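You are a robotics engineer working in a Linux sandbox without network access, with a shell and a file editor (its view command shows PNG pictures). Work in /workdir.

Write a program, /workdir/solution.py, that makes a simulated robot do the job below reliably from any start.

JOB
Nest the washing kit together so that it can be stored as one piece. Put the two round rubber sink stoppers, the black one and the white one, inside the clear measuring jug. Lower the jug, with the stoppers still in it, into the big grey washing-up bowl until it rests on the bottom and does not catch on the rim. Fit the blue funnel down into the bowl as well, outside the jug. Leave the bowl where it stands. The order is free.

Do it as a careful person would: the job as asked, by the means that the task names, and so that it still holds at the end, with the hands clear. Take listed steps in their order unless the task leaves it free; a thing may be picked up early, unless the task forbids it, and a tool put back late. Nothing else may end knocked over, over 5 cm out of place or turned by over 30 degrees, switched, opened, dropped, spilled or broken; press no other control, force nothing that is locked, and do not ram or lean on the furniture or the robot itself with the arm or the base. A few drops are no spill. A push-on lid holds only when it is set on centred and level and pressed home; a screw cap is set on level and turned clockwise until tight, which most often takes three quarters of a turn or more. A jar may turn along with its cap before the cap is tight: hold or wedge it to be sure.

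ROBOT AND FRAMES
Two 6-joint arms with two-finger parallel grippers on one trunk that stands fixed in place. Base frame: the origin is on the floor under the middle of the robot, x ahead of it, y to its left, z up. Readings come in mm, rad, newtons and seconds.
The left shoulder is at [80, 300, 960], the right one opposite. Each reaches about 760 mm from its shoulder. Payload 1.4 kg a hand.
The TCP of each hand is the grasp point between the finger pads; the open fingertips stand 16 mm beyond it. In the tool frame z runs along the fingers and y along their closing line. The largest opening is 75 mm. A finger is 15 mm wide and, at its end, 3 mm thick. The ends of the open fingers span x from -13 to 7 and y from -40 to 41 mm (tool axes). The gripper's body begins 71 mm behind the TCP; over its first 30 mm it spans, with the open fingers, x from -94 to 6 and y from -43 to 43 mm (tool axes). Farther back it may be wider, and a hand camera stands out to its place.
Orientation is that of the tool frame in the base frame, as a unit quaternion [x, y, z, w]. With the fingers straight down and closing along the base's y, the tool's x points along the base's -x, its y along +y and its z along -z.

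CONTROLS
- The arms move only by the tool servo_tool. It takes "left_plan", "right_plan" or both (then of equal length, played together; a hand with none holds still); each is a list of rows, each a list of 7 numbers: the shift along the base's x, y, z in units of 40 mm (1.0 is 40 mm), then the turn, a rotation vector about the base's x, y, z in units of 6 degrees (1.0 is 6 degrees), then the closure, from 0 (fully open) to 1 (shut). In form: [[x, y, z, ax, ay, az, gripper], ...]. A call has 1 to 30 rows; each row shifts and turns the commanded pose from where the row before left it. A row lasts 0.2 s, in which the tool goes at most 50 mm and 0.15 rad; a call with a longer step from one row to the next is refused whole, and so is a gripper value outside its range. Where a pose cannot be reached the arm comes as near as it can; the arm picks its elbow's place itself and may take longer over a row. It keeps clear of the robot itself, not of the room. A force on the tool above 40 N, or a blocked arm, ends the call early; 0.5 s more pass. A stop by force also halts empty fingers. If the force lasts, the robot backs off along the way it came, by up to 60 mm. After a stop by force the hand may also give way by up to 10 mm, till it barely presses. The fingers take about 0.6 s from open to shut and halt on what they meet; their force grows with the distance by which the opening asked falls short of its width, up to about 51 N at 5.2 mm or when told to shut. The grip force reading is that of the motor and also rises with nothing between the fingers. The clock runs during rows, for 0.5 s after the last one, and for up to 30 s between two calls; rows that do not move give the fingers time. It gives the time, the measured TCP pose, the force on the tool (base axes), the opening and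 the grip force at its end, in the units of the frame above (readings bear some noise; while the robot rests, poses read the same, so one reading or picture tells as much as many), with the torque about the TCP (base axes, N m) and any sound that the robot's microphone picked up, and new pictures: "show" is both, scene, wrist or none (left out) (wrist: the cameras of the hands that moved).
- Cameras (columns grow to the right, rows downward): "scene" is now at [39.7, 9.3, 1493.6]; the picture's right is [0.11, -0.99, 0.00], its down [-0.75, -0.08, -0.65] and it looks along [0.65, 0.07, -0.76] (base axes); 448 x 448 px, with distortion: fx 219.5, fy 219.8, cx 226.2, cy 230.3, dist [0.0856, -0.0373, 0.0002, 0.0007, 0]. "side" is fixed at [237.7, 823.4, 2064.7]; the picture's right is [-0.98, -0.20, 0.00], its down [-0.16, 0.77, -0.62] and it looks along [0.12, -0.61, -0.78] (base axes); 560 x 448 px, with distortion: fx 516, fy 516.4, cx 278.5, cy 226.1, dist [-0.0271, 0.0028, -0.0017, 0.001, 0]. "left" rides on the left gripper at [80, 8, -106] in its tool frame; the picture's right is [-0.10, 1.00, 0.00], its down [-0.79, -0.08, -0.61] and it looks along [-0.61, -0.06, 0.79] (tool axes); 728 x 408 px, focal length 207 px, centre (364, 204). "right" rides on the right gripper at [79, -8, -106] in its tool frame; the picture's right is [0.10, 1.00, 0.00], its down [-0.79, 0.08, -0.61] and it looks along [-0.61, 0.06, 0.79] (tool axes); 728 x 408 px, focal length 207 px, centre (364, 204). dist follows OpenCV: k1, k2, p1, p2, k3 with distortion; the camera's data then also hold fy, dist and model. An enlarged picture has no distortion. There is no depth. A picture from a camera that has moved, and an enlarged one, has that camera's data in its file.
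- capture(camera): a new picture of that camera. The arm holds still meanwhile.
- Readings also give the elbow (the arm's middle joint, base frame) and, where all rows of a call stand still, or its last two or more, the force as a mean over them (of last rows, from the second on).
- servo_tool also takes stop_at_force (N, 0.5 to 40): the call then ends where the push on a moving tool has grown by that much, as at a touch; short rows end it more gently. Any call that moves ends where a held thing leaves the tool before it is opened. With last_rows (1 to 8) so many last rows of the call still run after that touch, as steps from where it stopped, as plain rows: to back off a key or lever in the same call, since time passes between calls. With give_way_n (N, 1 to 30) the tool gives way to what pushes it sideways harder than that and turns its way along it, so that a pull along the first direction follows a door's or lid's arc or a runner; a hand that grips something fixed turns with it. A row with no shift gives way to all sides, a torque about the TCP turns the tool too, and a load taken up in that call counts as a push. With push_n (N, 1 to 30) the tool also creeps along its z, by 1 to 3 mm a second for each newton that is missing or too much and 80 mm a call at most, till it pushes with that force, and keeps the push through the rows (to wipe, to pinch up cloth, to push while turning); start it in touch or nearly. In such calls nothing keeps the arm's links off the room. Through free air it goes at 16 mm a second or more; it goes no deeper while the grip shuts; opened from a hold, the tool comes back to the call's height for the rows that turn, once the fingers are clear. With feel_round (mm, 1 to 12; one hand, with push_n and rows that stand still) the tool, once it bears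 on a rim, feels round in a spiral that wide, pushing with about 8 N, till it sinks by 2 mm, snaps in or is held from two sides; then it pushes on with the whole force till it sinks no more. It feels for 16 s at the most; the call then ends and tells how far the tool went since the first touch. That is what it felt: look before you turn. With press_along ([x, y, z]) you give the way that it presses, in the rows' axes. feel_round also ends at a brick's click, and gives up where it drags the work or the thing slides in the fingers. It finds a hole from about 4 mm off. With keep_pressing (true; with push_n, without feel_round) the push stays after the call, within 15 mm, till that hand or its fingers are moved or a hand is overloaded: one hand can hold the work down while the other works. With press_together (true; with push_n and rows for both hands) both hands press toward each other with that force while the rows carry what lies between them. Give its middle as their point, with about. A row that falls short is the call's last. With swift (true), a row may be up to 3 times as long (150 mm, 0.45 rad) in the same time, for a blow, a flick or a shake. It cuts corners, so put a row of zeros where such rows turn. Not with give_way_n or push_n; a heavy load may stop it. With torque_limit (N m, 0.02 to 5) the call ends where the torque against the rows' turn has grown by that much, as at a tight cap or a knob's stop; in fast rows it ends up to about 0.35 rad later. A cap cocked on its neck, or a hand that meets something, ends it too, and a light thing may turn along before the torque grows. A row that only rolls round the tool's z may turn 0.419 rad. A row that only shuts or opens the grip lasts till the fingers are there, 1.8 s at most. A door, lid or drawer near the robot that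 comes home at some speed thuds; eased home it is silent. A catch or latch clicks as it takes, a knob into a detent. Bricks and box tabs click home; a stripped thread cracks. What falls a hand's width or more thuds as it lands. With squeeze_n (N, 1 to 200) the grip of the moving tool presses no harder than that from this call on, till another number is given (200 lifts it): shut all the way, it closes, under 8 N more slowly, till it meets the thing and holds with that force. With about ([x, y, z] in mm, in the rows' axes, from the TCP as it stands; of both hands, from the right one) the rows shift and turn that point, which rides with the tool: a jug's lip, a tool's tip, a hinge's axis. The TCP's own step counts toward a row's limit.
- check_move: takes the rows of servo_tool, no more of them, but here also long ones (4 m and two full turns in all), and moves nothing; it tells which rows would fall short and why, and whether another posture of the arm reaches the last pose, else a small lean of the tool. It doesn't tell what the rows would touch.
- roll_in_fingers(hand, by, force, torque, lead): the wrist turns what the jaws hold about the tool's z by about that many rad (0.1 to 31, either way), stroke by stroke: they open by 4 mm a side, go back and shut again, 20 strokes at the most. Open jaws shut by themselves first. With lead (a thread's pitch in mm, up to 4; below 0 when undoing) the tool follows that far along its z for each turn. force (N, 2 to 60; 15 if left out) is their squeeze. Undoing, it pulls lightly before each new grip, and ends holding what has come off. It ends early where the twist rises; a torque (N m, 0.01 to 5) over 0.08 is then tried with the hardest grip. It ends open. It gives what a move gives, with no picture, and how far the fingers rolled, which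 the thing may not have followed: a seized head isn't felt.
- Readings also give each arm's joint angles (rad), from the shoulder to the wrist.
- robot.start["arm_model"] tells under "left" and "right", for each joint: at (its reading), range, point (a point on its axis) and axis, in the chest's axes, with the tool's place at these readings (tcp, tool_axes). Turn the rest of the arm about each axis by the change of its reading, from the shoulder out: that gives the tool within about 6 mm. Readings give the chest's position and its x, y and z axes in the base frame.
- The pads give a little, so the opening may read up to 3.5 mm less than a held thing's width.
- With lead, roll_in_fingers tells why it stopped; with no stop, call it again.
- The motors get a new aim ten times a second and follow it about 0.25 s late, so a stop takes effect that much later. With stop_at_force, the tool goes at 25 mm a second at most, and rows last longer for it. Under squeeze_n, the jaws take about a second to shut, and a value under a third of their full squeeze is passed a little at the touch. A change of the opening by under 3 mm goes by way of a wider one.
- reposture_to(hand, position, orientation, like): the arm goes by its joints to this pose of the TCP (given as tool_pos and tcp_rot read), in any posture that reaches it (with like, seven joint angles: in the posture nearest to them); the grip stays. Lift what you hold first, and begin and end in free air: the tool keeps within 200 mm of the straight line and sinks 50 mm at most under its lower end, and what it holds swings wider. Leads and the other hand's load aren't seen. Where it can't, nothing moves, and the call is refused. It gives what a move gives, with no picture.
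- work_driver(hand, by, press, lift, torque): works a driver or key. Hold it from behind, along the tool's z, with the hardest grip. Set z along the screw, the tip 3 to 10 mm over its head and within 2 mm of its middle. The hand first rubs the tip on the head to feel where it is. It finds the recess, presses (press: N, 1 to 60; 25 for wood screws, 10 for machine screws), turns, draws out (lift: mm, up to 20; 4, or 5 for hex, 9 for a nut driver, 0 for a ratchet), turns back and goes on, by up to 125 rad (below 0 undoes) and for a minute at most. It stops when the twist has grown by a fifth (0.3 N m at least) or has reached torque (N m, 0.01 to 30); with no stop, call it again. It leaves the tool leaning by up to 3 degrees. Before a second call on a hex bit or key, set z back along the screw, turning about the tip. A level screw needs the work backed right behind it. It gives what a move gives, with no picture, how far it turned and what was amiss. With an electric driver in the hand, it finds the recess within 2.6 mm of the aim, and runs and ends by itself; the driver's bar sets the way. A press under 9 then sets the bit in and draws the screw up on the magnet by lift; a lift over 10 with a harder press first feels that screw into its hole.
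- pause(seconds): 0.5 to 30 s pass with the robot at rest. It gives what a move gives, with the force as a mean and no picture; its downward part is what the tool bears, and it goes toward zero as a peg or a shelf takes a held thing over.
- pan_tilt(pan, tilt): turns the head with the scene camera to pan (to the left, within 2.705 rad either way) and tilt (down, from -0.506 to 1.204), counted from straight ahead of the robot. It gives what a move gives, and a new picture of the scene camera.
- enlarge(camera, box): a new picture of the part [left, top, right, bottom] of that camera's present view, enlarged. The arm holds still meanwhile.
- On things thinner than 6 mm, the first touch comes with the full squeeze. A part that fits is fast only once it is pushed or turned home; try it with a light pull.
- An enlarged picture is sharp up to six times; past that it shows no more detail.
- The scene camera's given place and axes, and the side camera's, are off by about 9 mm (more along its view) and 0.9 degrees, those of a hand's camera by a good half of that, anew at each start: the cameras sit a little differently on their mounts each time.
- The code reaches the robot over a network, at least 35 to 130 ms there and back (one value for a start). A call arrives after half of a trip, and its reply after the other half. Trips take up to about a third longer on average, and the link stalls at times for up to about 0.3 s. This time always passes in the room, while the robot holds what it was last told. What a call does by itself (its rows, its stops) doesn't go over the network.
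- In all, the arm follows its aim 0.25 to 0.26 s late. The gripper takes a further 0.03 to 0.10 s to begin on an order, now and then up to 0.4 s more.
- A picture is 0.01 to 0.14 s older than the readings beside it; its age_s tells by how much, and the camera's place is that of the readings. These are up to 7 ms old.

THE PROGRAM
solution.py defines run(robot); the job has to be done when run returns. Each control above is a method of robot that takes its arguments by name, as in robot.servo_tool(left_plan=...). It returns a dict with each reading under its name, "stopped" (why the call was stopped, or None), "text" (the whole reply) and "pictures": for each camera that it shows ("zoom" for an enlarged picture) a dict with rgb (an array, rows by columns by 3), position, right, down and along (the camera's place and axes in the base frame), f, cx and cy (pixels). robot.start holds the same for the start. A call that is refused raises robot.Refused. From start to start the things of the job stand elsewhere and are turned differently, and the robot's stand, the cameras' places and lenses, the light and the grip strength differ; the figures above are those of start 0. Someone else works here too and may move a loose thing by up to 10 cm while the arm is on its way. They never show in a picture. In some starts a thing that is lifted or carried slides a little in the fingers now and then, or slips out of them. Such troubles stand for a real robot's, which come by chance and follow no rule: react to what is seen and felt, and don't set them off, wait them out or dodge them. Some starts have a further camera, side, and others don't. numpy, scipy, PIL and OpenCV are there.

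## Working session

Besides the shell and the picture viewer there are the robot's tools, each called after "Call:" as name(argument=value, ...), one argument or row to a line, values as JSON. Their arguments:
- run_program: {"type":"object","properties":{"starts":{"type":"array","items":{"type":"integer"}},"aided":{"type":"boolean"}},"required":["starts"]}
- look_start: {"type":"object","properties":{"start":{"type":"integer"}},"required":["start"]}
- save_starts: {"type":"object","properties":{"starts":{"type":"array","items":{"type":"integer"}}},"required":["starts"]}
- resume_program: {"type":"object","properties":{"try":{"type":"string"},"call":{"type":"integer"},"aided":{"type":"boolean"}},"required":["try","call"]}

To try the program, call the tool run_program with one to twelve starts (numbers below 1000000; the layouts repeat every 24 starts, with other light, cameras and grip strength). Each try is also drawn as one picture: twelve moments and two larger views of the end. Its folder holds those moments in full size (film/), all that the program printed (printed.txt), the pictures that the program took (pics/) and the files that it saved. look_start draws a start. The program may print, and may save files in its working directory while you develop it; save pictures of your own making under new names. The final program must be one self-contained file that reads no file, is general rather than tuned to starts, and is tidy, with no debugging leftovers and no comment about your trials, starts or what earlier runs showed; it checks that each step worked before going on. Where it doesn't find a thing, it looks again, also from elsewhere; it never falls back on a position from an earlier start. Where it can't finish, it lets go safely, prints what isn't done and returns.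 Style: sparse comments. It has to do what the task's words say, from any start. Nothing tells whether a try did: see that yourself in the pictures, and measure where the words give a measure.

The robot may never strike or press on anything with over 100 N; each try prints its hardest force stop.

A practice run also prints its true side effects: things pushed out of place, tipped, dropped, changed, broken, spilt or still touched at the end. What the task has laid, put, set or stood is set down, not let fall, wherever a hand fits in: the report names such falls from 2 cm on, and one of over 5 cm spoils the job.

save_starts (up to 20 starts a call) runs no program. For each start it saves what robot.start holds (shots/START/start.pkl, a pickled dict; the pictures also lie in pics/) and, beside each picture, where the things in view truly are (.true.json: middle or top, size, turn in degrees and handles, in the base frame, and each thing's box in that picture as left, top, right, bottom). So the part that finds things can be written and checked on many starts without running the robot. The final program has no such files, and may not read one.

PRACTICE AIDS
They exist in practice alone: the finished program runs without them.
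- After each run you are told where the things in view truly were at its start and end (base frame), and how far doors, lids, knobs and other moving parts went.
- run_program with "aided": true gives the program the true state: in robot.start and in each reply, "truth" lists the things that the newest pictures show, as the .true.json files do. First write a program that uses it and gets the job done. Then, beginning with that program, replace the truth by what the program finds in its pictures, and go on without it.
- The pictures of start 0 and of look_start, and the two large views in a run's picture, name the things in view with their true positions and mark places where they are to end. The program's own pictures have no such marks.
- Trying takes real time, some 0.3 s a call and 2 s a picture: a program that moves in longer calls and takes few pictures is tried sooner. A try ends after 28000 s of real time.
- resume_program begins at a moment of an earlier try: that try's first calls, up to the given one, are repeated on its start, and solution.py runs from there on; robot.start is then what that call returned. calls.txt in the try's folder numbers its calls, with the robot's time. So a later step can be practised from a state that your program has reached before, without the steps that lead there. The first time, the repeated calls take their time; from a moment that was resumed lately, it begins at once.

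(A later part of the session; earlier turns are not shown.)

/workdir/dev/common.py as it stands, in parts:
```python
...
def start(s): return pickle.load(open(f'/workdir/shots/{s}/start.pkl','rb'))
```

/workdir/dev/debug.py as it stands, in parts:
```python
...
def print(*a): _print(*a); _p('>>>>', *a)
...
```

```bash
cd /workdir/dev; cat src/5_job.py debug.py show.py
```

```text
# Moving

class Setback(Exception):
    """A step did not work; the job takes stock and tries again."""


class Arm:
    def __init__(self, robot, world, hand):
        self.robot, self.world, self.hand = robot, world, hand
        self.reply = robot.start
        self.aim = self.reading()
        self.opening = self.width()
        self.picture = robot.start["pictures"][hand]
        self.mount = np.linalg.inv(self.reading()) @ camera_pose(self.picture)
        self.load, self.grip = None, None
        self.rest = tool_pose([230, 480 * SIDE[hand], 1050], 46 * DEG * SIDE[hand], 35 * DEG)

    def reading(self):
        rotation = Rotation.from_quat(self.reply[self.hand + "_tcp_rot"]).as_matrix()
        return frame(self.reply[self.hand + "_tool_pos"], rotation)

    def pose(self):
        return self.world.corrected(self.hand, self.reading())

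    def width(self):
        return self.reply[self.hand + "_gripper_width"]

    def space(self):
        return Space(self.world, self.hand, max(self.opening, self.width()), self.load)

    def send(self, aims):
        """One row for each commanded pose."""
        closure = float(np.clip(1 - self.opening / 75, 0, 1))
        rows = [(difference(a, b) / np.repeat([40, 6 * DEG], 3)).tolist() + [closure]
                for a, b in zip([self.aim, *aims], aims)]
        for first in range(0, len(rows), 30):
            self.reply = self.robot.servo_tool(**{self.hand + "_plan": rows[first:first + 30]})
            self.aim = aims[:first + 30][-1]
            if self.reply["stopped"] or any("out of reach" in key for key in self.reply):
                self.aim = self.reading()
                raise Setback(self.reply["stopped"] or f"the {self.hand} arm fell short")

    def follow(self, path, pace=24.0):
        """Goes through poses at a pace in mm a row, easing in and out."""
        path = [self.aim, *self.world.as_read(self.hand, np.array(path))]
        steps = np.array([difference(a, b) for a, b in zip(path, path[1:])])
        sizes = np.linalg.norm(steps.reshape(-1, 2, 3), axis=2) / [pace, pace / 280]
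        marks = np.r_[0, np.cumsum(sizes.max(1) + 1e-6)]
        times = np.linspace(0, 1, int(marks[-1]) + 3)[1:]
        places = np.interp(marks[-1] * times**2 * (3 - 2 * times), marks, np.arange(len(path)))
        legs = np.minimum(places.astype(int), len(steps) - 1)
        aims = [moved(path[i], *((place - i) * steps[i]).reshape(2, 3)) for i, place in zip(legs, places)]
        self.send(aims + aims[-1:] * 2)

    def travel(self, goal, pace=24.0):
        path = self.space().route(self.pose(), goal, self.grip)
        if path is None:
            raise Setback(f"no clear way for the {self.hand} hand")
        self.follow(path, pace)

    def settle(self, goal, tolerance=1.5, tries=4):
        """Makes up for what friction leaves of a move."""
        target = self.world.as_read(self.hand, goal)
        for _ in range(tries):
            error = difference(self.reading(), target)
            if np.linalg.norm(error[:3]) < tolerance:
                break
            lead = difference(target, self.aim) + 0.9 * error
            lead *= min(1, 20 / np.linalg.norm(lead[:3]))
            self.send([moved(target, lead[:3], lead[3:])] * 2)

    def fingers(self, opening):
        self.opening = opening
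        self.send([self.aim] * 2)

    def camera(self, picture=None, tool=np.eye(4), past_load=True):
        """A view from the hand's camera with the hand, and what it holds, blanked out."""
        view = View(picture or self.picture, tool @ self.mount)
        for block in hand_blocks(self.width()):
            view.block(to_base(tool, block))
        if past_load and self.load not in (None, JUG):
            shape = OUTLINE[self.load](to_local(self.grip, self.mount[:3, 3]))
            view.block(to_base(tool @ self.grip, shape[:, 0]))
        return view

    def calibrate(self):
        picture = self.robot.enlarge(camera=self.hand, box=[190, 130, 540, 326])["pictures"]["zoom"]
        fits = [camera_offset(View(p, self.mount), self.width()) for p in (picture, self.picture)]
        offset, score = max(fits, key=lambda fit: fit[1])
        if score > 0.4:
            self.mount = moved(self.mount, -offset)


# Looking

MATCH = {BLACK: 0.55, WHITE: 0.6, FUNNEL: 0.6, JUG: 0.5, BOWL: 0.5}
SLACK = spread(4, 4, 2, 0.012, 0.012, 0.04)


class Eyes:
    def __init__(self, robot, world, arms):
        self.robot, self.world, self.arms = robot, world, arms
        self.scene = robot.start["pictures"]["scene"]

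    def turn_head(self, pan, tilt):
        self.scene = self.robot.pan_tilt(pan=pan, tilt=tilt)["pictures"]["scene"]

    def enlarge(self, eye, whole, centre, radius):
        """A picture of the part of a camera's whole view that holds a ball."""
        height, width = whole.free.shape
        corners = whole.project(centre + radius * np.vstack([np.eye(3), -np.eye(3)]) @ whole.pose[:3, :3].T)
        low = np.clip(corners.min(0), 0, [width - 60, height - 60])
        high = np.clip(corners.max(0), low + 60, [width, height])
        return self.robot.enlarge(camera=eye, box=[int(v) for v in (*low, *high)])["pictures"]["zoom"]

    def view(self, eye, centre, radius):
        """A view of a place in the base frame, and the pose reading of what bears the camera."""
        if eye == "scene":
            whole = View(self.scene, self.world.corrected(eye, camera_pose(self.scene)))
            picture = self.enlarge(eye, whole, centre, radius)
            reading = camera_pose(picture)
            return View(picture, self.world.corrected(eye, reading)), reading
        arm = self.arms[eye]
        self.world.drift(eye, arm.reading())
        picture = self.enlarge(eye, arm.camera(tool=arm.pose()), centre, radius)
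        return arm.camera(picture, arm.pose()), arm.reading()

    def sight(self, eye, name, span=0):
        """Measures a thing where it is expected, or finds it within span of there."""
        world = self.world
        guess = world.things[name]
        size = np.hypot(RADIUS[name], HEIGHT[name] / 2)
        view, reading = self.view(eye, guess[:3, 3] + [0, 0, HEIGHT[name] / 2], 1.15 * size + 30 + span)
        view.bowl = None if name == BOWL else world.things[BOWL]
        doubt = np.linalg.inv(np.linalg.inv(world.doubt(eye, reading, name) + SLACK)
                              + np.linalg.inv(spread(20, 20, 30, 0.2, 0.2, 0.15)))
        pose, covariance, score = detect(view, name, guess, doubt, span)
        if score < MATCH[name]:
            return False
        ray = (pose[:3, 3] - view.pose[:3, 3]) * (0.015 if name in STOPPERS else 0.006)
        slant = 0.03 if name in STOPPERS else 0.012
        noise = covariance + spread(1, 1, 1, slant, slant, 0.02 if name in (JUG, BOWL) else 9)
        noise[:3, :3] += np.outer(ray, ray)
        if not span and world.observe(eye, reading, name, pose, noise):
            return True
        world.stand(name, pose)
        return world.observe(eye, reading, name, pose, noise)

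    def search(self, name):
        """Searches the whole counter with the head's camera."""
        found = []
        for y in (50,) if name == BOWL else (-360, 30, 420):
            view, _ = self.view("scene", np.array([600, y, COUNTER + 50]), 380 if name == BOWL else 300)
            view.bowl = None if name == BOWL else self.world.things[BOWL]
            found.append(detect(view, name, upright(600, y, COUNTER, 0), spread(15, 15, 6, 0.01, 0.01, 0.1), 240))
        for pose, _, score in sorted(found, key=lambda match: -match[2]):
            if score > MATCH[name] - 0.1:
                self.world.stand(name, pose)
                if self.sight("scene", name, 0 if name == BOWL else 20):
                    return True
        return False

    def locate(self, name):
        if name in self.world.things and self.sight("scene", name):
            return
        if not self.search(name):
            raise Setback(f"the {name} is not to be seen")

    def measure_grip(self, arm):
        """Measures how a held thing sits in the fingers."""
        name = arm.load
        middle = to_base(arm.grip, np.array([0, 0, HEIGHT[name] / 2]))[0]
        picture = self.enlarge(arm.hand, arm.camera(), middle, 1.3 * np.hypot(RADIUS[name], HEIGHT[name] / 2))
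        about_tcp = np.eye(6)
        about_tcp[:3, 3:] = -np.cross(np.eye(3), arm.grip[:3, 3])
        doubt = about_tcp @ spread(3, 2, 3, 0.05, 0.08, 0.05) @ about_tcp.T
        pose, _, score = detect(arm.camera(picture, past_load=False), name, arm.grip, doubt)
        if score > MATCH[name]:
            arm.grip = pose
        return score > MATCH[name]


# The job

HELD_WIDTH = {BLACK: (6, 22), WHITE: (6, 22), FUNNEL: (7, 20), JUG: (0.3, 12)}


class Job:
    def __init__(self, robot):
        self.world = World()
        self.arms = {hand: Arm(robot, self.world, hand) for hand in SIDE}
        self.eyes = Eyes(robot, self.world, self.arms)

    def begin(self):
        for arm in self.arms.values():
            start = arm.reading()
            back = moved(start, [-excess(start[0, 3] - 260), 0, 0])
            arm.follow([back, moved(back, [0, 0, excess(1000 - start[2, 3])]), arm.rest])
            arm.calibrate()
        self.eyes.turn_head(0, 0.85)
        for name in THINGS:
            self.eyes.locate(name)

    def remaining(self):
        world = self.world
        return ([name for name in STOPPERS if name not in world.in_jug]
                + [name for name in (FUNNEL, JUG) if name not in world.things or not world.in_bowl(name)])

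    def inspect(self, arm, name, near):
        arm.travel(plan_vantage(arm.space(), arm.camera(), name, near, arm.grip))
        if not (self.eyes.sight(arm.hand, name) or self.eyes.sight(arm.hand, name, 120)):
            raise Setback(f"the {arm.hand} hand's camera does not find the {name}")

    def pick(self, arm, name):
        world = self.world
        arm.opening = OPEN[name]
        top = world.things[name][:3, 3] + [0, 0, HEIGHT[name] + 50]
        self.inspect(arm, name, tool_pose(top, bearing(arm.hand, top), 45 * DEG))
        before, grasp = plan_grasp(world, arm.hand, name)
        planned = world.things[name][:3, 3]
        arm.travel(before)
        for _ in range(4):
            seen = self.eyes.sight(arm.hand, name)
            shift = world.things[name][:3, 3] - planned
            if not seen or np.linalg.norm(shift) > 15:
                self.eyes.sight(arm.hand, name, 120)
                raise Setback(f"the {name} is no longer where it was")
            goal = moved(grasp, shift)
            if np.linalg.norm(difference(arm.pose(), goal)[:3]) < 3:
                break
            if np.linalg.norm(difference(arm.pose(), goal)[:3]) > 10:
                arm.follow([goal], 12)
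            arm.settle(goal)
        arm.fingers(0)
        low, high = HELD_WIDTH[name]
        if not low < arm.width() < high:
            raise Setback(f"the fingers missed the {name}")
        arm.load, arm.grip = name, np.linalg.inv(arm.pose()) @ world.things[name]
        lifted = moved(arm.pose(), [0, 0, 30])
        arm.follow([lifted], 10)
        arm.settle(lifted, 6, 1)
        self.check_hold(arm)

    def check_hold(self, arm):
        if not self.eyes.measure_grip(arm) and arm.width() < HELD_WIDTH[arm.load][0]:
            raise Setback(f"the {arm.load} has left the fingers")

    def put(self, arm, name):
        world = self.world
        target = JUG if name in STOPPERS else BOWL
        release, away = plan_release(world, arm.hand, name, arm.grip)
        rise = COUNTER + HEIGHT[target] + 30 - (release @ arm.grip)[2, 3]
        self.inspect(arm, target, moved(release, [0, 0, rise]))
        self.check_hold(arm)
        release, away = plan_release(world, arm.hand, name, arm.grip)
        if name in STOPPERS:
            arm.travel(release, 14)
        else:
            arm.travel(moved(release, [0, 0, 26]), 16)
            arm.follow([moved(release, [0, 0, -2])], 8)
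        arm.settle(release, 3, 2)
        where = arm.pose() @ arm.grip
        arm.fingers(RELEASE[name])
        arm.load, arm.grip = None, None
        if name in STOPPERS:
            world.in_jug.add(name)
            del world.things[name]
        else:
            world.stand(name, where)
        arm.follow([away], 12)
        arm.settle(away, 5, 2)

    def work(self):
        self.begin()
        for _ in range(10):
            if not self.remaining():
                break
            name = self.remaining()[0]
            arm = self.arms["left" if name == FUNNEL else "right"]
            try:
                self.pick(arm, name)
                self.put(arm, name)
            except Setback as setback:
                print(f"Trying again: {setback}.")
                arm.fingers(OPEN[name])
                arm.load, arm.grip = None, None
            arm.travel(arm.rest)
            self.eyes.locate(JUG if name in self.world.in_jug else name)


def run(robot):
    Job(robot).work()


# ---------------- development only ----------------
import pickle as _pk, time as _time, traceback as _tb, copy as _copy
np.set_printoptions(precision=1, suppress=True, linewidth=220)
_N = {'black sink stopper': BLACK, 'white sink stopper': WHITE, 'measuring jug': JUG, 'washing up bowl': BOWL, 'funnel': FUNNEL}
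_T, _LOG, _IMS, _S = {}, [], [], dict(calls=0, t=0)
def _d(v):
    v = np.array(v, float); v[3:] /= DEG; return v
class _Spy:
    def __init__(s, robot):
        s._r = robot; s.Refused = robot.Refused; s.start = s._eat(robot.start)
    def _eat(s, r):
        for t in r.pop('truth', []):
            if t['name'] in _N: _T[_N[t['name']]] = t
        _S['t'] = r.get('time_s', _S['t'])
        return r
    def __getattr__(s, k):
        f = getattr(s._r, k)
        def call(**kw):
            r = s._eat(f(**kw)); _S['calls'] += 1
            odd = {a: b for a, b in r.items() if 'times;' not in a and not a.startswith(('left_', 'right_', 'left joints', 'right joints', 'chest', 'head', 'time', 'pic', 'text', 'stopped'))}
            if odd or r.get('stopped'): _p('   !!', r.get('stopped'), odd)
            return r
        return call
_F = open('trace.txt', 'w'); _print = print
def _p(*a): _print('[%3d %5.1f]' % (_S['calls'], _S['t']), *a, file=_F, flush=True)
def print(*a): _print(*a); _p('>>>>', *a)
def _true(name):
    t = _T.get(name)
    if t is None: return None
    a = t['yaw'] * DEG; off = {JUG: 15, FUNNEL: 10}.get(name, 0)
    return np.array([t['centre'][0] - off * np.cos(a), t['centre'][1] - off * np.sin(a), t['foot_top_z'][0], t['tilt']])
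_detect = detect
def detect(view, name, guess, doubt, span=0, **kw):
    res = _detect(view, name, guess, doubt, span, **kw)
    im = 255 * (view.rgb[:, :, ::-1] / 255.) ** .75; im[view.free < .5, 2] += 25; im = np.clip(im, 0, 255).astype(np.uint8).copy()
    e = Edges(view, OUTLINE[name])
    for pose, col in ((guess, (255, 80, 0)), (res[0], (0, 255, 255))):
        P, U, _, _ = e.trace(pose, e.shape(pose)); sh = view.shows(P)
        for p in U[sh]: cv2.circle(im, tuple(np.round(p * 16).astype(int)), 14, col, -1, cv2.LINE_AA, 4)
    cv2.putText(im, '%d c%d %s %.2f' % (len(_IMS), _S['calls'], name, res[2]), (6, 20), 0, .6, (0, 255, 0), 2)
    _IMS.append(cv2.imencode('.jpg', im)[1]); _S['last'] = (res[2], sh.mean(), _d(difference(guess, res[0])))
    v = dict(view.__dict__); v['rgb'] = cv2.imencode('.png', view.rgb.astype(np.uint8))[1]; v['free'] = np.packbits(view.free > .5)
    _LOG.append((v, name, guess, doubt, span, res, _T.get(name)))
    return res
def _wrap(cls, key, after):
    f = getattr(cls, key)
    def g(*a, **k):
        r = f(*a, **k); after(r, *a, **k); return r
    setattr(cls, key, g)
def _sight(r, s, eye, name, span=0, **k):
    t = _true(name); w = s.world
    _p('#%d sight' % (len(_IMS) - 1), eye, name, span, r, 'q %.2f vis %.2f' % _S['last'][:2], 'inn', _S['last'][2], 'err', None if t is None or name not in w.things else w.things[name][:3, 3] - t[:3], 'eye', _d(w.errors[eye]))
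_wrap(Eyes, 'sight', _sight)
_wrap(Eyes, 'measure_grip', lambda r, s, arm: _p('#%d grip' % (len(_IMS) - 1), arm.load, r, 'q %.2f vis %.2f' % _S['last'][:2], _S['last'][2], 'w', arm.width(), 'est', (arm.pose() @ arm.grip)[:3, 3], '%.0f' % (lean(arm.pose() @ arm.grip) / DEG), 'true', _true(arm.load)))
_wrap(Arm, 'follow', lambda r, s, path, pace=0: _p('  follow', s.hand, _d(tool_numbers(path[-1])), 'off', _d(difference(path[-1], s.pose())), s.reply[s.hand + '_ft_force']))
_wrap(Arm, 'settle', lambda r, s, goal, *a, **k: _p('  settle', 'off', _d(difference(goal, s.pose())), 'lead', difference(s.reading(), s.aim)[:3], s.reply[s.hand + '_ft_force']))
_wrap(Arm, 'fingers', lambda r, s, o: _p('  fingers', o, s.width(), s.reply[s.hand + '_grip_force']))
_co = camera_offset
def camera_offset(v, o):
    r = _co(v, o); _p('  calib', r[0], '%.2f' % r[1]); return r
_M, _O = [], []
_wrap(Arm, 'send', lambda r, s, aims: _M.append((s.hand, s.load, np.array(aims), s.reading(), s.reply[s.hand + '_joint angles'], s.reply[s.hand + '_ft_force'])))
_ob = World.observe
def _observe(s, eye, reading, name, pose, noise):
    _O.append((eye, reading, name, np.linalg.inv(s.corrected(eye, reading)) @ pose, noise, _T.get(name), len(_M)))
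    return _ob(s, eye, reading, name, pose, noise)
World.observe = _observe
_run = run
def run(robot):
    t = _time.process_time()
    try: _run(_Spy(robot))
    except Exception: print(_tb.format_exc())
    print('cpu %.0f' % (_time.process_time() - t))
    _pk.dump((_IMS, _LOG, _M, _O), open('log.pkl', 'wb'))
import sys,pickle,cv2,glob; from mont import mont
d=sorted(glob.glob('/workdir/runs/'+sys.argv[1]))[-1]; ims=pickle.load(open(d+'/log.pkl','rb'))[0]
idx=[]
for a in sys.argv[3:]:
    a=a.split('-'); idx+=range(int(a[0]),min(int(a[-1])+1,len(ims)))
mont([cv2.imdecode(ims[i],1) for i in idx],int(sys.argv[2]),h=330 if len(idx)>6 else 408)
```

```bash
cd /workdir; ls runs; cat runs/009_start5/trace.txt | cut -c1-230 | tail -90; cat dev/kin.py dev/common.py dev/ta.py dev/tp.py
```

```text
002_start0
003_start0
004_start0
005_start1
005_start10
005_start12
005_start14
005_start19
005_start4
005_start5
005_start6
005_start8
008_start1
008_start9
009_start0
009_start12
009_start14
009_start19
009_start4
009_start5
[ 26  44.6]   follow right [ 562.  -211.2  930.3   10.    48.9    0. ] off [ 1.6  0.4 -3.1 -0.5  0.7  0.1] [4.0, 1.3, 0.1]
[ 27  44.6] #19 sight right black stopper 0 True q 0.81 vis 1.00 inn [-1.5 -2.   3.6  0.7 -1.7  5.5] err [1.5 6.3 0.1] eye [  2.9   2.  -14.7   0.4   3.6  -1. ]
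[ 28  46.9]   follow right [ 576.8 -209.3  893.9   10.    48.9    0. ] off [-0.   1.3  5.2  0.  -0.6  0.1] [-1.0, -0.2, 0.5]
[ 29  47.9]   settle off [-0.4  0.2 -1.4 -0.1  0.1  0. ] lead [ 0.5 -1.4 -3.4] [-3.4, -0.7, 0.3]
[ 30  47.9] #20 sight right black stopper 0 True q 0.78 vis 1.00 inn [-0.9 -1.8  0.2  0.5 -1.1 -0.8] err [1.  5.6 0.1] eye [  3.1   2.9 -14.7   1.    4.   -0.8]
[ 31  49.5]   fingers 0 16.1 58.2
[ 32  51.5]   follow right [ 576.7 -208.3  922.3    9.4   48.3   -0.4] off [ -2.4  -0.6 -12.3  -0.2   1.4   0.1] [1.6, -0.1, -1.5]
[ 33  52.5]   settle off [-1.3 -0.2 -1.2  0.   0.2 -0.1] lead [ 3.5  0.7 12.3] [0.4, 0.4, -2.7]
[ 34  52.5] #21 grip black stopper True q 0.87 vis 0.79 [-0.4  0.6 -0.5  0.7 -1.  -1.7] w 16.1 est [ 578.3 -209.   887.5] 2 true [ 577. -214.  885.    2.]
[ 35  56.3]   follow right [ 641.8 -383.1 1035.5  -14.2   45.9   -0. ] off [-0.2  1.1  3.5 -0.  -0.5  0.5] [-7.8, 1.6, -4.5]
[ 36  56.3] #22 sight right jug 0 True q 0.63 vis 1.00 inn [ 4.7 -7.3  3.5  0.1 -0.5  1.2] err [ 4.   2.3 -0. ] eye [  2.1   6.4 -17.3   0.5   4.7  -1.2]
[ 37  56.3] #23 grip black stopper True q 0.83 vis 0.81 [ 0.   0.1  0.2 -0.1  0.2  0. ] w 16.1 est [ 642.  -379.4 1002.6] 2 true [ 642. -383. 1003.    2.]
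[ 38  62.2]   follow right [ 740.7 -273.6  985.4    0.7   58.9    0. ] off [-2.8 -2.5  1.2  0.   0.3 -0.6] [-9.2, -0.9, -1.6]
[ 39  63.2]   settle off [ 0.4 -0.5  2.5  0.1 -0.3 -0. ] lead [ 2.1  2.8 -3.6] [-9.2, -0.7, -2.2]
[ 40  64.4]   fingers 26.0 25.9 0.1
[ 41  66.0]   follow right [ 737.2 -273.6  996.9    0.7   58.9    0. ] off [ 1.2 -1.  -7.6  0.1  0.5 -0.1] [8.3, 0.3, 1.3]
[ 43  68.0]   settle off [-0.6 -0.2  0.5  0.1  0.2 -0. ] lead [-1.   1.6 11.6] [10.8, 0.4, 1.8]
[ 44  74.5]   follow right [ 230. -480. 1050.  -46.   35.    0.] off [ 2.4 -2.8  0.4 -0.2 -0.2 -0.2] [2.2, -1.0, 1.9]
[ 45  74.5] #24 sight scene jug 0 True q 0.78 vis 1.00 inn [-0.1  0.4 -0.2 -0.1  0.2 -1.1] err [ 4.3  3.6 -0. ] eye [-6.8 -2.7  4.7 -0.4  0.3  0.7]
[ 46  80.0]   follow right [ 561.4 -309.3  948.5   -0.8   45.2    0. ] off [-1.7 -2.4  2.6  0.1  0.2 -0.7] [-5.2, 0.6, -1.1]
[ 47  80.0] #25 sight right white stopper 0 True q 0.93 vis 1.00 inn [-2.   2.5 -3.  -0.1  0.4  5.7] err [ 0.8  5.  -0. ] eye [  3.3   4.9 -14.7   0.6   4.6  -1.4]
[ 48  82.2]   follow right [ 541.3 -308.7  930.7   -1.    46.7    0. ] off [ 1.6 -0.5 -4.6 -0.1  0.8 -0. ] [4.8, -0.7, 0.9]
[ 49  82.2] #26 sight right white stopper 0 True q 0.89 vis 1.00 inn [ 0.  -0.   0.3 -0.4  0.1  2.9] err [ 0.8  5.  -0. ] eye [  3.3   4.9 -14.9   0.5   4.6  -1.3]
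[ 50  84.6]   follow right [ 557.2 -308.9  894.    -1.    46.7    0. ] off [ 0.9 -0.7  5.2 -0.1 -0.5 -0.1] [-1.1, -0.1, 1.8]
[ 51  85.7]   settle off [-1.3 -0.5 -0.4 -0.1  0.2  0.1] lead [ 0.5  1.2 -4.2] [-3.8, -0.2, -0.9]
[ 52  85.7] #27 sight right white stopper 0 False q 0.00 vis 1.00 inn [0. 0. 0. 0. 0. 0.] err [ 0.8  5.  -0. ] eye [  3.3   4.9 -14.9   0.5   4.6  -1.3]
[ 53  85.7] #28 sight right white stopper 120 True q 0.79 vis 1.00 inn [ 0.1  0.6 -1.  -0.3 -0.   0.1] err [ 0.5  5.6 -0. ] eye [  3.1   4.8 -14.2   0.5   4.6  -1.3]
[ 53  85.7] >>>> Trying again: the white stopper is no longer where it was.
[ 54  87.5]   fingers 40.0 39.9 0.2
[ 55  92.3]   follow right [ 230. -480. 1050.  -46.   35.    0.] off [ 0.2  0.4 -4.1  0.2  0.2 -0.1] [0.3, 0.4, -0.9]
[ 56  92.3] #29 sight scene white stopper 0 True q 0.93 vis 1.00 inn [-1.1 -0.   1.8 -0.4 -0.3 -2.5] err [ 0.7  5.1 -0. ] eye [-6.8 -2.3  4.4 -0.4  0.3  0.8]
[ 57  97.3]   follow right [ 561.4 -308.9  948.2   -0.9   45.2    0. ] off [-1.2 -1.4  1.9  0.3 -0.1 -0.7] [-1.9, 0.6, 0.2]
[ 58  97.3] #30 sight right white stopper 0 True q 0.93 vis 1.00 inn [-0.1  0.7  0.4 -0.2  0.2 -1.4] err [ 0.7  5.1 -0. ] eye [  3.2   3.9 -14.5   0.4   4.6  -1.3]
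[ 59  99.6]   follow right [ 541.2 -308.6  930.7   -1.    46.8    0. ] off [ 2.1  0.4 -4.2  0.2  0.7 -0.2] [3.9, -1.3, 0.1]
[ 60  99.6] #31 sight right white stopper 0 True q 0.89 vis 1.00 inn [ 0.2 -0.5  0.5 -0.1 -0.   5.9] err [ 0.7  5.1 -0. ] eye [  3.1   4.2 -14.8   0.4   4.6  -1.4]
[ 61 102.0]   follow right [ 557.1 -308.8  894.    -1.    46.8    0. ] off [ 1.4  0.4  7.   0.1 -0.8 -0.2] [-1.2, 0.1, 2.4]
[ 62 103.0]   settle off [-0.1 -0.4 -0.9  0.3  0.2 -0. ] lead [-1.2 -0.  -5.3] [-0.8, -0.2, 1.2]
[ 63 103.0] #32 sight right white stopper 0 True q 0.82 vis 1.00 inn [ 0.8 -1.4 -1.  -0.  -0.1  6.7] err [ 0.7  5.  -0. ] eye [  2.8   5.3 -14.1   0.5   4.7  -1.3]
[ 64 104.6]   fingers 0 16.1 58.3
[ 65 106.6]   follow right [ 557.2 -307.6  923.5   -1.1   46.8   -0.1] off [ -2.6  -0.8 -12.3   0.1   1.5  -0.1] [0.8, 0.2, -2.6]
[ 66 107.6]   settle off [-0.1  0.3  0.8  0.1 -0.   0.2] lead [ 2.4  0.4 10.3] [0.6, -1.1, -2.5]
[ 67 107.6] #33 grip white stopper True q 0.91 vis 0.81 [-0.1  1.   0.3  1.7 -0.1  0.9] w 16.1 est [ 560.9 -307.6  888.7] 0 true [ 560. -314.  887.    0.]
[ 68 110.8]   follow right [ 642.3 -379.9 1037.5  -14.7   44.7    0. ] off [-0.9  1.6 -4.7  0.   0.3  0.5] [-7.8, 0.7, -5.1]
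[ 69 110.8] #34 sight right jug 0 True q 0.62 vis 1.00 inn [ 0.8 -1.8  3.9  0.3  0.1  0.1] err [3.9 2.8 0. ] eye [  2.3   6.7 -17.    0.5   4.7  -1.6]
[ 70 110.8] #35 grip white stopper True q 0.78 vis 0.81 [ 0.7 -0.4 -1.8 -2.3 -0.1 -2.7] w 16.1 est [ 641.3 -377.7  994.9] 2 true [ 643. -382.  993.    3.]
[ 71 116.6]   follow right [ 740.6 -274.1  985.4    1.1   58.8    0. ] off [-2.2 -2.3  3.5  0.1  0.2 -0.5] [-8.4, 0.2, -1.3]
[ 72 117.6]   settle off [-0.  -0.9  1.2  0.2 -0.1 -0.1] lead [ 2.   3.  -4.4] [-6.1, -0.4, -0.8]
[ 73 118.6]   fingers 26.0 26.2 0.1
[ 74 120.2]   follow right [ 737.2 -274.2  996.9    1.1   58.8    0. ] off [  2.2  -0.8 -10.2   0.2   0.5  -0.1] [1.6, 1.4, -1.3]
[ 75 121.2]   settle off [ 0.5 -0.6 -4.3  0.   0.5  0.1] lead [-2.6  1.4 13.5] [12.7, 0.8, 1.3]
[ 76 127.8]   follow right [ 230. -480. 1050.  -46.   35.    0.] off [ 1.4  0.4  0.5 -0.1  0.   0.1] [0.7, 0.5, -1.0]
[ 77 127.8] #36 sight scene jug 0 True q 0.79 vis 1.00 inn [-0.3 -3.1 -1.   0.  -0.   1.1] err [5.1 5.2 0. ] eye [-6.9 -2.4  4.6 -0.4  0.3  0.8]
[ 78 132.9]   follow left [ 590.   399.6 1009.3   10.6   34.5    0. ] off [-1.7  2.1 -0.6 -0.1 -0.1  0.6] [-8.4, -1.0, -5.7]
[ 79 132.9] #37 sight left funnel 0 True q 0.93 vis 1.00 inn [11.9  2.3 20.9  1.  -6.2  9.1] err [3.3 4.1 0. ] eye [  0.9   0.2 -15.9  -0.1   5.8   0. ]
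[ 80 137.1]   follow left [ 629.3  405.5 1010.    -8.4   71.     0. ] off [-0.9 -0.5  4.4  0.3 -0.2 -0.2] [-2.2, -1.9, -0.1]
[ 81 137.1] #38 sight left funnel 0 True q 0.85 vis 0.38 inn [-9.5 10.8 11.3  3.7 -1.3 -5.4] err [1.6 4.6 0. ] eye [  6.5   0.  -25.7  -1.6   5.8  -4.2]
[ 82 139.3]   follow left [628.8 405.8 970.   -8.4  71.    0. ] off [-0.8 -0.6  7.6  0.1 -0.6  0.1] [1.1, -0.7, 1.0]
[ 83 140.3]   settle off [-0.6 -0.1 -0.  -0.1  0.   0. ] lead [ 1.4  0.6 -6.8] [-0.2, -0.1, 3.2]
[ 84 140.3] #39 sight left funnel 0 True q 0.91 vis 0.56 inn [-3.7  1.2  1.6  0.4 -0.2 -1.5] err [1.1 4.8 0. ] eye [  8.   -0.3 -27.1  -1.7   6.   -4.4]
[ 85 142.1]   fingers 0 14.3 58.3
[ 86 144.1]   follow left [629.8 405.3 998.2  -8.1  70.9  -0.2] off [ -0.2  -0.1 -13.8  -0.5   1.3   0. ] [0.9, 0.2, -1.6]
[ 87 145.1]   settle off [-1.3 -0.2 -2.  -0.   0.2 -0.2] lead [ 1.5  0.3 14.4] [-0.2, -0.5, -2.3]
[ 88 145.1] #40 grip funnel True q 0.91 vis 0.43 [-11.4  -3.1  20.9  -5.9 -16.6  -4.5] w 14.3 est [649.6 399.3 889.9] 17 true [625.3 401.2 884.    0. ]
[ 89 150.3]   follow left [ 447.3  133.7 1116.1  -58.3   37.     0. ] off [-0.1  2.3  2.4 -0.6 -0.5  0.4] [-4.1, 0.3, -3.8]
[ 90 150.3] #41 sight left bowl 0 True q 0.84 vis 0.75 inn [22.1 13.4 -5.4  2.5 -2.   3.2] err [ 3.   4.8 -0.2] eye [  1.5   1.5 -20.8   1.3   5.2  -4.4]
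[ 91 150.3] #42 grip funnel True q 0.94 vis 0.40 [ 4.4  0.8 -7.9  1.5  4.2  1.5] w 14.3 est [ 412.6  175.5 1027. ] 20 true [421.4 169.1 997.   32. ]
[ 92 158.3]   follow left [648.6  99.3 995.8 -15.4  58.3   0.7] off [11.4 -2.9 13.6 -1.1 -3.6 -0.2] [6.8, -2.3, 1.5]
[ 93 160.4]   follow left [648.6  99.3 967.8 -15.4  58.3   0.7] off [ 8.5 -3.8 35.3 -1.6 -5.2 -0.3] [3.8, -1.8, 7.0]
[ 95 162.4]   settle off [ 8.1 -3.8 31.  -1.7 -4.9 -0.4] lead [-13.    5.9 -50.3] [-4.8, 0.9, 5.2]
[ 96 164.2]    !! None {'left hand out of reach, approached as far as the arm can': "row 1 (row 1: the arm can't take that pose from this posture; short by 0.0 mm and 0.157 rad)"}
[ 96 164.2] >>>> Trying again: the left arm fell short.
[ 97 165.4]   fingers 40.0 40.2 0.2
[ 98 171.8]    !! None {'heard': 'thud, thud'}
[ 98 171.8]   follow left [ 230.  480. 1050.   46.   35.    0.] off [-12.4   6.8 -58.3   0.2  -0.2  -0.1] [0.8, -1.4, -1.8]
[ 99 171.8] #43 sight scene funnel 0 False q 0.00 vis 1.00 inn [0. 0. 0. 0. 0. 0.] err [594.4  87.4 926.2] eye [-7.9 -5.8  4.4 -0.4  0.1  0.4]
[102 171.8] >>>> Traceback (most recent call last):
  File "solution.py", line 1155, in run
    try: _run(_Spy(robot))
         ~~~~^^^^^^^^^^^^^
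  File "solution.py", line 1082, in run
    Job(robot).work()
    ~~~~~~~~~~~~~~~^^
  File "solution.py", line 1078, in work
    self.eyes.locate(JUG if name in self.world.in_jug else name)
    ~~~~~~~~~~~~~~~~^^^^^^^^^^^^^^^^^^^^^^^^^^^^^^^^^^^^^^^^^^^^
  File "solution.py", line 957, in locate
    raise Setback(f"the {name} is not to be seen")
<run_path>.Setback: the funnel is not to be seen

[102 171.8] >>>> cpu 39
import numpy as np, cv2, pickle
from scipy.spatial.transform import Rotation as Rot

SIDE = {"left": 1.0, "right": -1.0}
UPPER, FORE, LINK, ELBOW_BEND = 264.0, 252.3, 73.8, 0.2404
WRIST = np.array([-43.9, 0.0, -166.4])

def tool_rot(yaw, tilt, roll=0.0):
    """Fingers down, leaning forward by tilt toward the heading yaw."""
    yaw, tilt, roll = np.broadcast_arrays(yaw, tilt, roll)
    e = np.stack([yaw, np.pi - tilt, roll], -1)
    return Rot.from_euler("ZYZ", e.reshape(-1, 3)).as_matrix().reshape(e.shape[:-1] + (3, 3))

def ik(hand, p, R):
    s = SIDE[hand]
    w = p + R @ WRIST - np.array([60.0, 300.0 * s, 960.0])
    az = np.arctan2(w[..., 1], w[..., 0])
    out = np.stack([np.cos(az), np.sin(az), 0 * az], -1)
    n = np.stack([-np.sin(az), np.cos(az), 0 * az], -1)
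    z = R[..., 2]
    pitch = np.arctan2((z * out).sum(-1), z[..., 2]) % (2*np.pi)
    r = np.hypot(w[..., 0], w[..., 1]) - 20.0 - LINK * np.sin(pitch)
    h = w[..., 2] - LINK * np.cos(pitch)
    d = np.hypot(r, h)
    bend = np.arccos(np.clip((d * d - UPPER**2 - FORE**2) / (2 * UPPER * FORE), -1, 1))
    q2 = np.arctan2(r, h) - np.arctan2(FORE * np.sin(bend), UPPER + FORE * np.cos(bend))
    q3 = bend + ELBOW_BEND
    q4 = pitch - q2 - q3
    q5 = np.pi / 2 + s * np.arcsin(np.clip((z * n).sum(-1), -1, 1))
    q6 = -s*np.arctan2((R[..., 0] * n).sum(-1), (R[..., 1] * n).sum(-1))
    return np.stack([-s * az, q2, q3, q4, q5, q6], -1), d

def fk(model, q7):
    p=np.array(model['tcp']); R=np.array(model['tool_axes']).T
    for j in range(6,-1,-1):
        a=np.array(model['axis'][j]); 
        if not a.any(): continue
        M=Rot.from_rotvec(a/np.linalg.norm(a)*(q7[j]-model['at'][j])).as_matrix(); c=np.array(model['point'][j])
        p=c+M@(p-c); R=M@R
    return p+[0,0,960],R
import json,glob,pickle,os,numpy as np
NAMES={'black sink stopper':'black','white sink stopper':'white','measuring jug':'jug','washing up bowl':'bowl','funnel':'funnel'}
def truth(s):
    T={}
    for f in glob.glob(f'/workdir/shots/{s}/pics/*.true.json'):
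        for t in json.load(open(f))['things']: T[NAMES.get(t['name'],t['name'])]=t
    return T
def start(s): return pickle.load(open(f'/workdir/shots/{s}/start.pkl','rb'))
import pickle,glob,numpy as np,cv2
from kin import ik; from mont import mont
np.set_printoptions(precision=1,suppress=True,linewidth=220)
ims=[]
for d in sorted(glob.glob('../runs/009_*')):
    I,L,M,O=pickle.load(open(d+'/log.pkl','rb'))
    for h in ('left','right'):
        S=[m for m in M if m[0]==h]; rows=[]; prev=None
        for hand,load,aims,read,q,f in S:
            qa=ik(h,aims[:,:3,3],aims[:,:3,:3])[0]; qr=ik(h,read[:3,3],read[:3,:3])[0]
            if prev is not None:
                seq=np.vstack([prev[0],qa]); st=prev[1].copy(); band=np.array([5,10,8,12,6,8])*1e-3
                for a,b in zip(seq,seq[1:]): st=np.clip(st+b-a,-band,band)
                rows.append(np.r_[st/band,(qa[-1]-qr)*1e3,load=='jug',len(aims),qa[-1][2]])
            prev=(qa[-1],qa[-1]-qr)
        R=np.array(rows); ok=R[:,12]==0; out=''
        for j in range(6):
            p=R[ok&(R[:,j]>.99),6+j]; n=R[ok&(R[:,j]<-.99),6+j]
            out+=' | J%d +%5.1f(%4.1f) %5.1f(%4.1f)'%(j+1,np.median(p) if len(p) else 0,p.std() if len(p) else 0,np.median(n) if len(n) else 0,n.std() if len(n) else 0)
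        print(d[-7:],h[0],out)
        if h=='right' and d.endswith(('t4',)):
            for r in R: print('     ',r[:6],r[6:12],r[12:])
import sys,time
from main import *; from common import truth
np.set_printoptions(precision=0,suppress=True,linewidth=220)
N={'black':BLACK,'white':WHITE,'jug':JUG,'funnel':FUNNEL,'bowl':BOWL}
def tpose(n,t):
    a=t['yaw']*DEG; off={JUG:15,FUNNEL:10}.get(n,0)
    return upright(t['centre'][0]-off*np.cos(a),t['centre'][1]-off*np.sin(a),858,a)
def tn(p): 
    v=tool_numbers(p); v[3:]/=DEG; return v[:5]
def sim(s):
    T=truth(s); w=World(); w.things={N[k]:tpose(N[k],T[k]) for k in N}
    print('start',s,{k:(int(v[0,3]),int(v[1,3]),int(yaw_of(v)/DEG)) for k,v in w.things.items()})
    for name,hand in ((BLACK,'right'),(WHITE,'right'),(FUNNEL,'left'),(JUG,'right')):
        t=time.time()
        before,pose=plan_grasp(w,hand,name); grip=np.linalg.inv(pose)@w.things[name]; t1=time.time()-t
        sp=Space(w,hand,OPEN[name],ignore=[name]); g0=sp.gaps(pose).min(); own=Space(w,hand,OPEN[name]).gaps(pose).min()
        rel,away=plan_release(w,hand,name,grip); t2=time.time()-t
        sp=Space(w,hand,14,name); up=moved(rel,[0,0,15 if name in STOPPERS else 26]); path=sp.route(moved(pose,[0,0,30]),up,grip)
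        P=rel@grip; tgt=w.things[JUG if name in STOPPERS else BOWL]
        print('  %-6s'%name[:6],tn(pose),'gap %.0f own %.0f or %.0f'%(g0,own,sp.overreach(pose).max()),'rel',tn(rel),P[:3,3]-tgt[:3,3],'lean %.0f gap %.0f/%.0f or %.0f'%(lean(P)/DEG,Space(w,hand,RELEASE[name],ignore=[name]).gaps(rel).min(),sp.gaps(up,grip).min(),sp.overreach(rel).max()),
          'NO PATH' if path is None else 'path gap %.0f or %.0f lean %.0f'%(sp.gaps(path,grip).min(),sp.overreach(path).max(),lean(path@grip).max()/DEG),'t %.1f %.1f %.1f'%(t1,t2,time.time()-t))
        w.things[name]=P if name not in STOPPERS else moved(tgt,[0,0,4])
if __name__=='__main__':
    for s in map(int,sys.argv[1:]): sim(s)
```

```bash
cd /workdir; ls runs/009_start9 runs/009_start9/film; ls runs/009_start9/pics | tail -20; cat runs/009_start9/printed.txt | tail -30
```

```text
ls: cannot access 'runs/009_start9': No such file or directory
ls: cannot access 'runs/009_start9/film': No such file or directory
ls: cannot access 'runs/009_start9/pics': No such file or directory
cat: runs/009_start9/printed.txt: No such file or directory
```

```bash
cd /workdir; ls runs/009_start4 runs/009_start4/film; cat runs/009_start4/printed.txt | tail; tail -62 runs/009_start4/trace.txt | cut -c1-220; python -c "
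import pickle; s=pickle.load(open('shots/0/start.pkl','rb')); print(s['arm_model'])"
```

```text
runs/009_start4:
calls.txt
film
film.png
log.pkl
pics
printed.txt
solution.py
trace.txt

runs/009_start4/film:
00_0s.png
01_14s.png
02_26s.png
03_42s.png
04_54s.png
05_77s.png
06_90s.png
07_115s.png
08_131s.png
09_160s.png
10_182s.png
11_212s.png
cpu 41
[ 53  88.3] #27 sight right white stopper 0 True q 0.85 vis 0.94 inn [ 0.   0.2 -0.6 -0.5  0.   0.8] err [4.4 3.  0. ] eye [ 3.7  1.2 -0.  -1.4  0.4 -1.6]
[ 54  90.0]   fingers 0 16.2 52.2
[ 55  92.0]   follow right [ 537.  -427.9  924.5  -15.    34.6    0.3] off [ -2.1  -0.2 -10.3   0.4   1.4  -0.1] [0.1, -0.6, -2.2]
[ 56  93.1]   settle off [-0.1 -0.8 -0.4  0.1  0.1 -0.1] lead [2.  1.  9.7] [0.2, -0.7, -2.4]
[ 57  93.1] #28 grip white stopper True q 0.93 vis 0.77 [-0.1 -0.4 -0.2 -1.8  0.  -3. ] w 16.2 est [ 539.1 -429.2  887.8] 0 true [ 535. -431.  887.    0.]
[ 58  97.5]   follow right [ 564.5 -178.6 1040.5    9.2   34.9    0. ] off [-1.3 -2.2  2.1  0.  -0.1 -0.1] [-6.9, -2.3, -3.8]
[ 59  97.5] #29 sight right jug 0 True q 0.69 vis 1.00 inn [ 0.3  2.3  1.1  0.3  0.3 -1. ] err [5.1 1.8 0.1] eye [ 2.8 -0.6 -1.6 -1.2  0.4 -1.9]
[ 60  97.5] #30 grip white stopper True q 0.86 vis 0.77 [-0.   0.   0.2  0.2 -0.1  0.3] w 16.2 est [ 565.1 -182.4 1004.7] 1 true [ 562. -184. 1005.    1.]
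[ 61 104.2]   follow right [ 678.2 -298.3  966.4    0.8   45.1    0. ] off [-2.7  0.4  4.9  0.  -0.2 -0.1] [-3.4, 0.3, -0.6]
[ 62 105.2]   settle off [ 0.5  1.1 -1.5 -0.1  0.1 -0.1] lead [ 1.9 -1.5 -3. ] [-15.9, 0.4, -4.6]
[ 63 107.3]   fingers 26.0 26.1 0.0
[ 64 109.0]   follow right [ 675.5 -298.3  978.1    0.8   45.1    0. ] off [-0.2  0.2 -3.   0.   0.3 -0.1] [-5.3, -0.9, -2.6]
[ 64 109.0]   settle off [-0.2  0.2 -3.   0.   0.3 -0.1] lead [ 0.2 -0.2  3. ] [-5.3, -0.9, -2.6]
[ 65 115.0]   follow right [ 230. -480. 1050.  -46.   35.    0.] off [ 2.  -2.7  2.1 -0.7 -0.4 -0.2] [2.6, -0.7, 2.0]
[ 66 115.0] #31 sight scene jug 0 True q 0.79 vis 1.00 inn [-0.2  0.2  0.4 -0.   0.3  0.1] err [5.3 1.9 0.1] eye [-3.8 -0.6  1.6  0.2 -0.4  0.9]
[ 67 120.1]   follow left [ 588.3  395.8 1009.2    9.9   34.     0. ] off [-0.6  2.7  4.2  0.4 -0.8  0.5] [-7.0, -0.6, -3.1]
[ 68 120.1] #32 sight left funnel 0 True q 0.96 vis 1.00 inn [ 4.2 -3.2  4.1  0.6 -1.4 -2.1] err [ 0.8  1.1 -0. ] eye [-0.1  1.9 -3.  -0.1  1.3 -0.5]
[ 69 123.9]   follow left [ 609.1  393.7 1002.5   14.1   65.4    0. ] off [ 0.8  0.7 -6.6 -0.4  1.3 -0.2] [3.7, 0.7, 0.4]
[ 70 123.9] #33 sight left funnel 0 True q 0.96 vis 0.56 inn [-1.9  0.2  3.5  0.3 -0.4 -0.5] err [ 0.2  1.1 -0. ] eye [ 1.   2.  -5.9 -0.1  1.5 -0.7]
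[ 71 126.5]   follow left [631.  399.4 970.   14.1  65.4   0. ] off [-2.7 -1.3  0.3 -0.3  0.5  0.1] [-5.5, -1.2, -0.2]
[ 75 130.7]   settle off [ 0.6  0.2  0.7  0.  -0.2 -0.1] lead [-2.6 -0.4 -7.9] [0.7, 0.1, 1.9]
[ 76 130.7] #34 sight left funnel 0 True q 0.91 vis 0.57 inn [-0.7  1.9 -0.2  0.6 -2.2  1.5] err [-0.9  1.4 -0. ] eye [ 2.9  1.5 -5.6 -0.6  2.3 -1. ]
[ 80 135.3]   settle off [-0.5 -0.4 -1.8  0.1  0.3 -0.2] lead [-1.2  1.7  9.4] [2.1, -0.3, -2.3]
[ 81 135.3] #35 sight left funnel 0 True q 0.94 vis 0.59 inn [ 1.3  2.   0.8  0.2 -1.8 10.2] err [-1.3  1.5 -0. ] eye [ 3.1  0.7 -6.1 -0.7  3.  -1. ]
[ 82 137.2]   fingers 0 15.6 51.5
[ 83 139.1]   follow left [629.6 399.  997.9  14.1  64.5   0.1] off [ -0.1  -0.3 -13.8  -0.1   1.3  -0. ] [-0.2, -0.1, -3.2]
[ 84 140.2]   settle off [-0.1 -0.9 -1.4 -0.1  0.5 -0. ] lead [ 0.2  1.2 13.8] [0.3, 0.3, -2.8]
[ 85 140.2] #36 grip funnel True q 0.96 vis 0.41 [-0.7 -0.5  0.4 -1.3 -1.6 -0.7] w 15.6 est [629.2 398.5 887.1] 1 true [630.8 397.3 886.    1. ]
[ 86 145.1]   follow left [ 543.5  180.  1152.9  -43.    52.3    0. ] off [-0.5  2.3  0.9  0.3 -0.2  0.4] [-6.2, 0.3, -5.2]
[ 87 145.1] #37 sight left bowl 0 True q 0.89 vis 0.46 inn [-0.7  5.2 -8.2  1.4  0.7 -0.1] err [ 1.1  2.6 -0.1] eye [ 2.3  0.9 -2.1 -0.3  1.8 -1.3]
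[ 88 145.1] #38 grip funnel True q 0.92 vis 0.41 [-0.   0.  -0.2 -4.3 -0.6 -2.2] w 15.6 est [ 526.8  196.4 1050.2] 9 true [ 535.9  186.4 1031.    12. ]
[ 89 151.1]   follow left [721.1 123.  997.2 -15.7  62.3   0.1] off [-3.2  0.2  0.8  0.2  0.7 -0.8] [-7.1, 3.1, -1.3]
[ 90 153.2]   follow left [721.1 123.  969.2 -15.7  62.3   0.1] off [ 5.1 -1.7  9.6 -0.3 -1.7 -0.5] [7.8, -2.1, 3.0]
[ 92 155.3]   settle off [ 2.4 -0.5  6.8 -0.7 -1.   0.2] lead [-10.6   3.2 -22. ] [-1.9, 1.0, 0.4]
[ 93 156.6]   fingers 32.0 32.4 0.0
[ 94 158.6]   follow left [ 705.1  127.5 1003.2  -15.7   62.3    0.1] off [  2.4   0.5 -11.8   0.3   1.    0.1] [8.3, -2.2, 0.6]
[ 95 159.6]   settle off [ 0.3 -0.1  3.1  0.  -0.2  0. ] lead [-2.5 -0.4  7.5] [7.9, -1.3, 1.7]
[ 96 166.6]   follow left [ 230.  480. 1050.   46.   35.    0.] off [ 2.2  1.   0.4  0.2 -0.3  0.1] [0.9, -0.8, 1.0]
[ 97 166.6] #39 sight scene funnel 0 True q 0.94 vis 1.00 inn [ 5.4  2.6 -1.6 -0.  -0.2 -8.6] err [ 1.1  3.  -0. ] eye [-4.2 -1.8  1.8  0.1 -0.4  0.9]
[ 98 171.7]   follow right [ 598.7 -314.7 1072.5   -4.6   42.7    0. ] off [-0.9 -1.9  4.9 -0.1 -0.7 -0.6] [-2.1, -0.7, -0.8]
[ 99 171.7] #40 sight right jug 0 True q 0.76 vis 0.85 inn [-0.4 -1.6 -0.2 -1.3 -0.2 -0.3] err [4.9 0.5 0.1] eye [ 3.2 -3.3 -1.3 -1.8  0.6 -1.4]
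[100 176.4]   follow right [ 685.2 -243.3 1028.7  -20.5   60.8   -3. ] off [-2.8 -1.9  4.5  0.   0.2  0.2] [-7.9, -1.7, -2.6]
[101 176.4] #41 sight right jug 0 True q 0.65 vis 0.62 inn [ 0.7 -0.4  1.3  0.8 -0.5  1.3] err [4.9 0.5 0.1] eye [ 3.7 -1.8 -2.9 -1.1  0.7 -1.5]
[102 179.1]   follow right [ 694.9 -247.2  990.1  -20.5   60.8   -3. ] off [-1.3  1.2  8.8  0.  -0.7 -0.1] [-3.0, -0.5, 0.7]
[103 180.1]   settle off [-0.1  0.1 -0.7 -0.1  0.1 -0.3] lead [ 1.3 -1.1 -7.3] [-5.8, -0.8, 0.2]
[104 180.1] #42 sight right jug 0 True q 0.62 vis 0.63 inn [ 0.1 -3.3  0.7  0.  -0.4  0.5] err [4.8 0.5 0.1] eye [ 4.2  0.4 -3.6 -0.9  0.9 -1.4]
[105 182.0]   fingers 0 3.3 52.0
[106 184.0]   follow right [ 697.5 -246.7 1020.4  -20.8   61.2   -3. ] off [ -4.9   0.5 -10.6   0.1   2.2   0.1] [-8.0, -1.0, -4.6]
[107 185.2]   settle off [ 0.1  1.2 -3.8  0.5  0.5  0.2] lead [ 4.3 -1.6 13.3] [8.6, 3.2, 0.5]
[108 185.2] #43 grip jug True q 0.59 vis 0.59 [-4.1 -0.8 19.6 -2.5 -7.5 -3.2] w 3.3 est [ 685.5 -305.   878.1] 7 true [ 681.4 -300.7  881.     1. ]
[109 191.0]   follow right [ 404.4  -25.7 1181.3   45.5   46.7    0. ] off [-2.2 -4.1 -9.3 -1.   2.2 -0.6] [0.8, 0.3, -0.8]
[110 191.0] #44 sight right bowl 0 True q 0.67 vis 0.94 inn [ 1.8 -0.1 -3.7 -0.1  0.7 -0. ] err [ 1.5  2.3 -0.1] eye [ 1.9  0.1 -2.4 -0.8  0.6 -1.5]
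[111 191.0] #45 grip jug False q 0.46 vis 0.53 [14.3 26.5  1.6 -3.5  3.3  9.6] w 3.0 est [ 415.4  -87.5 1034.1] 10 true [ 425.2  -74.7 1008.    16. ]
[112 198.1]   follow right [ 556.3   82.7 1027.7   34.5   53.9   -1.6] off [ -6.   -4.3 -12.5  -1.3   2.3   0.1] [-4.2, -4.1, -3.6]
[113 200.1]   follow right [556.3  82.7 999.7  34.5  53.9  -1.6] off [ 1.7  0.2  3.8  0.3 -0.4 -0.1] [5.1, 4.6, 2.4]
[113 200.1]   settle off [ 1.7  0.2  1.8  0.3 -0.4 -0.1] lead [-1.7 -0.2 -3.8] [5.1, 4.6, 2.4]
[114 202.2]   fingers 26.0 26.1 0.0
[115 204.3]   follow right [ 539.9   71.9 1031.9   34.5   53.9   -1.6] off [ 3.4 -0.1 -5.6 -0.1  0.3 -0.1] [5.8, 2.8, 1.6]
[116 205.3]   settle off [ 0.  -0.5 -2.9 -0.3  0.2  0. ] lead [-3.1  0.6  8. ] [4.2, 1.6, 0.7]
[117 212.1]   follow right [ 230. -480. 1050.  -46.   35.    0.] off [-0.7  0.3 -1.6 -0.1  0.3 -0.2] [-0.8, 1.8, -2.8]
[118 212.1] #46 sight scene jug 0 True q 0.76 vis 0.70 inn [ 0.2  0.8 -1.4 -1.2 -0.2 10.6] err [ 3.   0.2 -0. ] eye [-4.3 -2.2  2.4  0.1 -0.4  1. ]
[118 212.1] >>>> cpu 41
{'left': {'at': [-0.00471, 0.46722, 0.0, 1.62473, 1.04091, 1.57638, -0.00436], 'range': [[-2.58309, 3.01942], [-1.53589, 2.05949], [0.0, 0.0], [0.03491, 3.05433], [-1.53589, 1.53589], [0.03491, 3.10669], [-2.05949, 2.05949]], 'point': [[60.0, 300.0, -40.9], [80.0, 300.1, 0.0], [80.0, 300.1, 0.0], [198.9, 300.6, 235.7], [441.3, 301.8, 165.8], [481.4, 302.0, 92.1], [442.2, 302.0, 56.5]], 'axis': [[0.0, 0.0, -1.0], [-0.0047, 1.0, 0.0], [0.0, 0.0, 0.0], [-0.0047, 1.0, 0.0], [-0.0047, 1.0, 0.0], [1.0, 0.0047, 0.0088], [-0.0088, -0.0056, 0.9999]], 'slides': [False, False, False, False, False, False, False], 'tcp': [399.4, 302.7, -74.9], 'tool_axes': [[-1.0, -0.0003, -0.0088], [-0.0003, 1.0, 0.0056], [0.0088, 0.0056, -0.9999]]}, 'right': {'at': [-0.00454, 0.13893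, 0.0, 2.06472, 0.93515, 1.56277, -0.00506], 'range': [[-2.58309, 3.01942], [-1.53589, 2.05949], [0.0, 0.0], [0.03491, 3.05433], [-1.53589, 1.53589], [0.03491, 3.10669], [-2.05949, 2.05949]], 'point': [[60.0, -300.0, -40.9], [80.0, -300.1, 0.0], [80.0, -300.1, 0.0], [116.6, -300.2, 261.5], [349.6, -301.3, 164.9], [389.3, -301.5, 91.1], [349.9, -301.1, 55.6]], 'axis': [[0.0, 0.0, 1.0], [0.0046, 1.0, 0.0], [0.0, 0.0, 0.0], [0.0046, 1.0, 0.0], [0.0046, 1.0, 0.0], [-1.0, 0.0046, -0.0029], [0.0029, 0.008, -1.0]], 'slides': [False, False, False, False, False, False, False], 'tcp': [306.3, -300.0, -75.5], 'tool_axes': [[-1.0, -0.0005, -0.0029], [-0.0005, 1.0, 0.008], [0.0029, 0.008, -1.0]]}}
```

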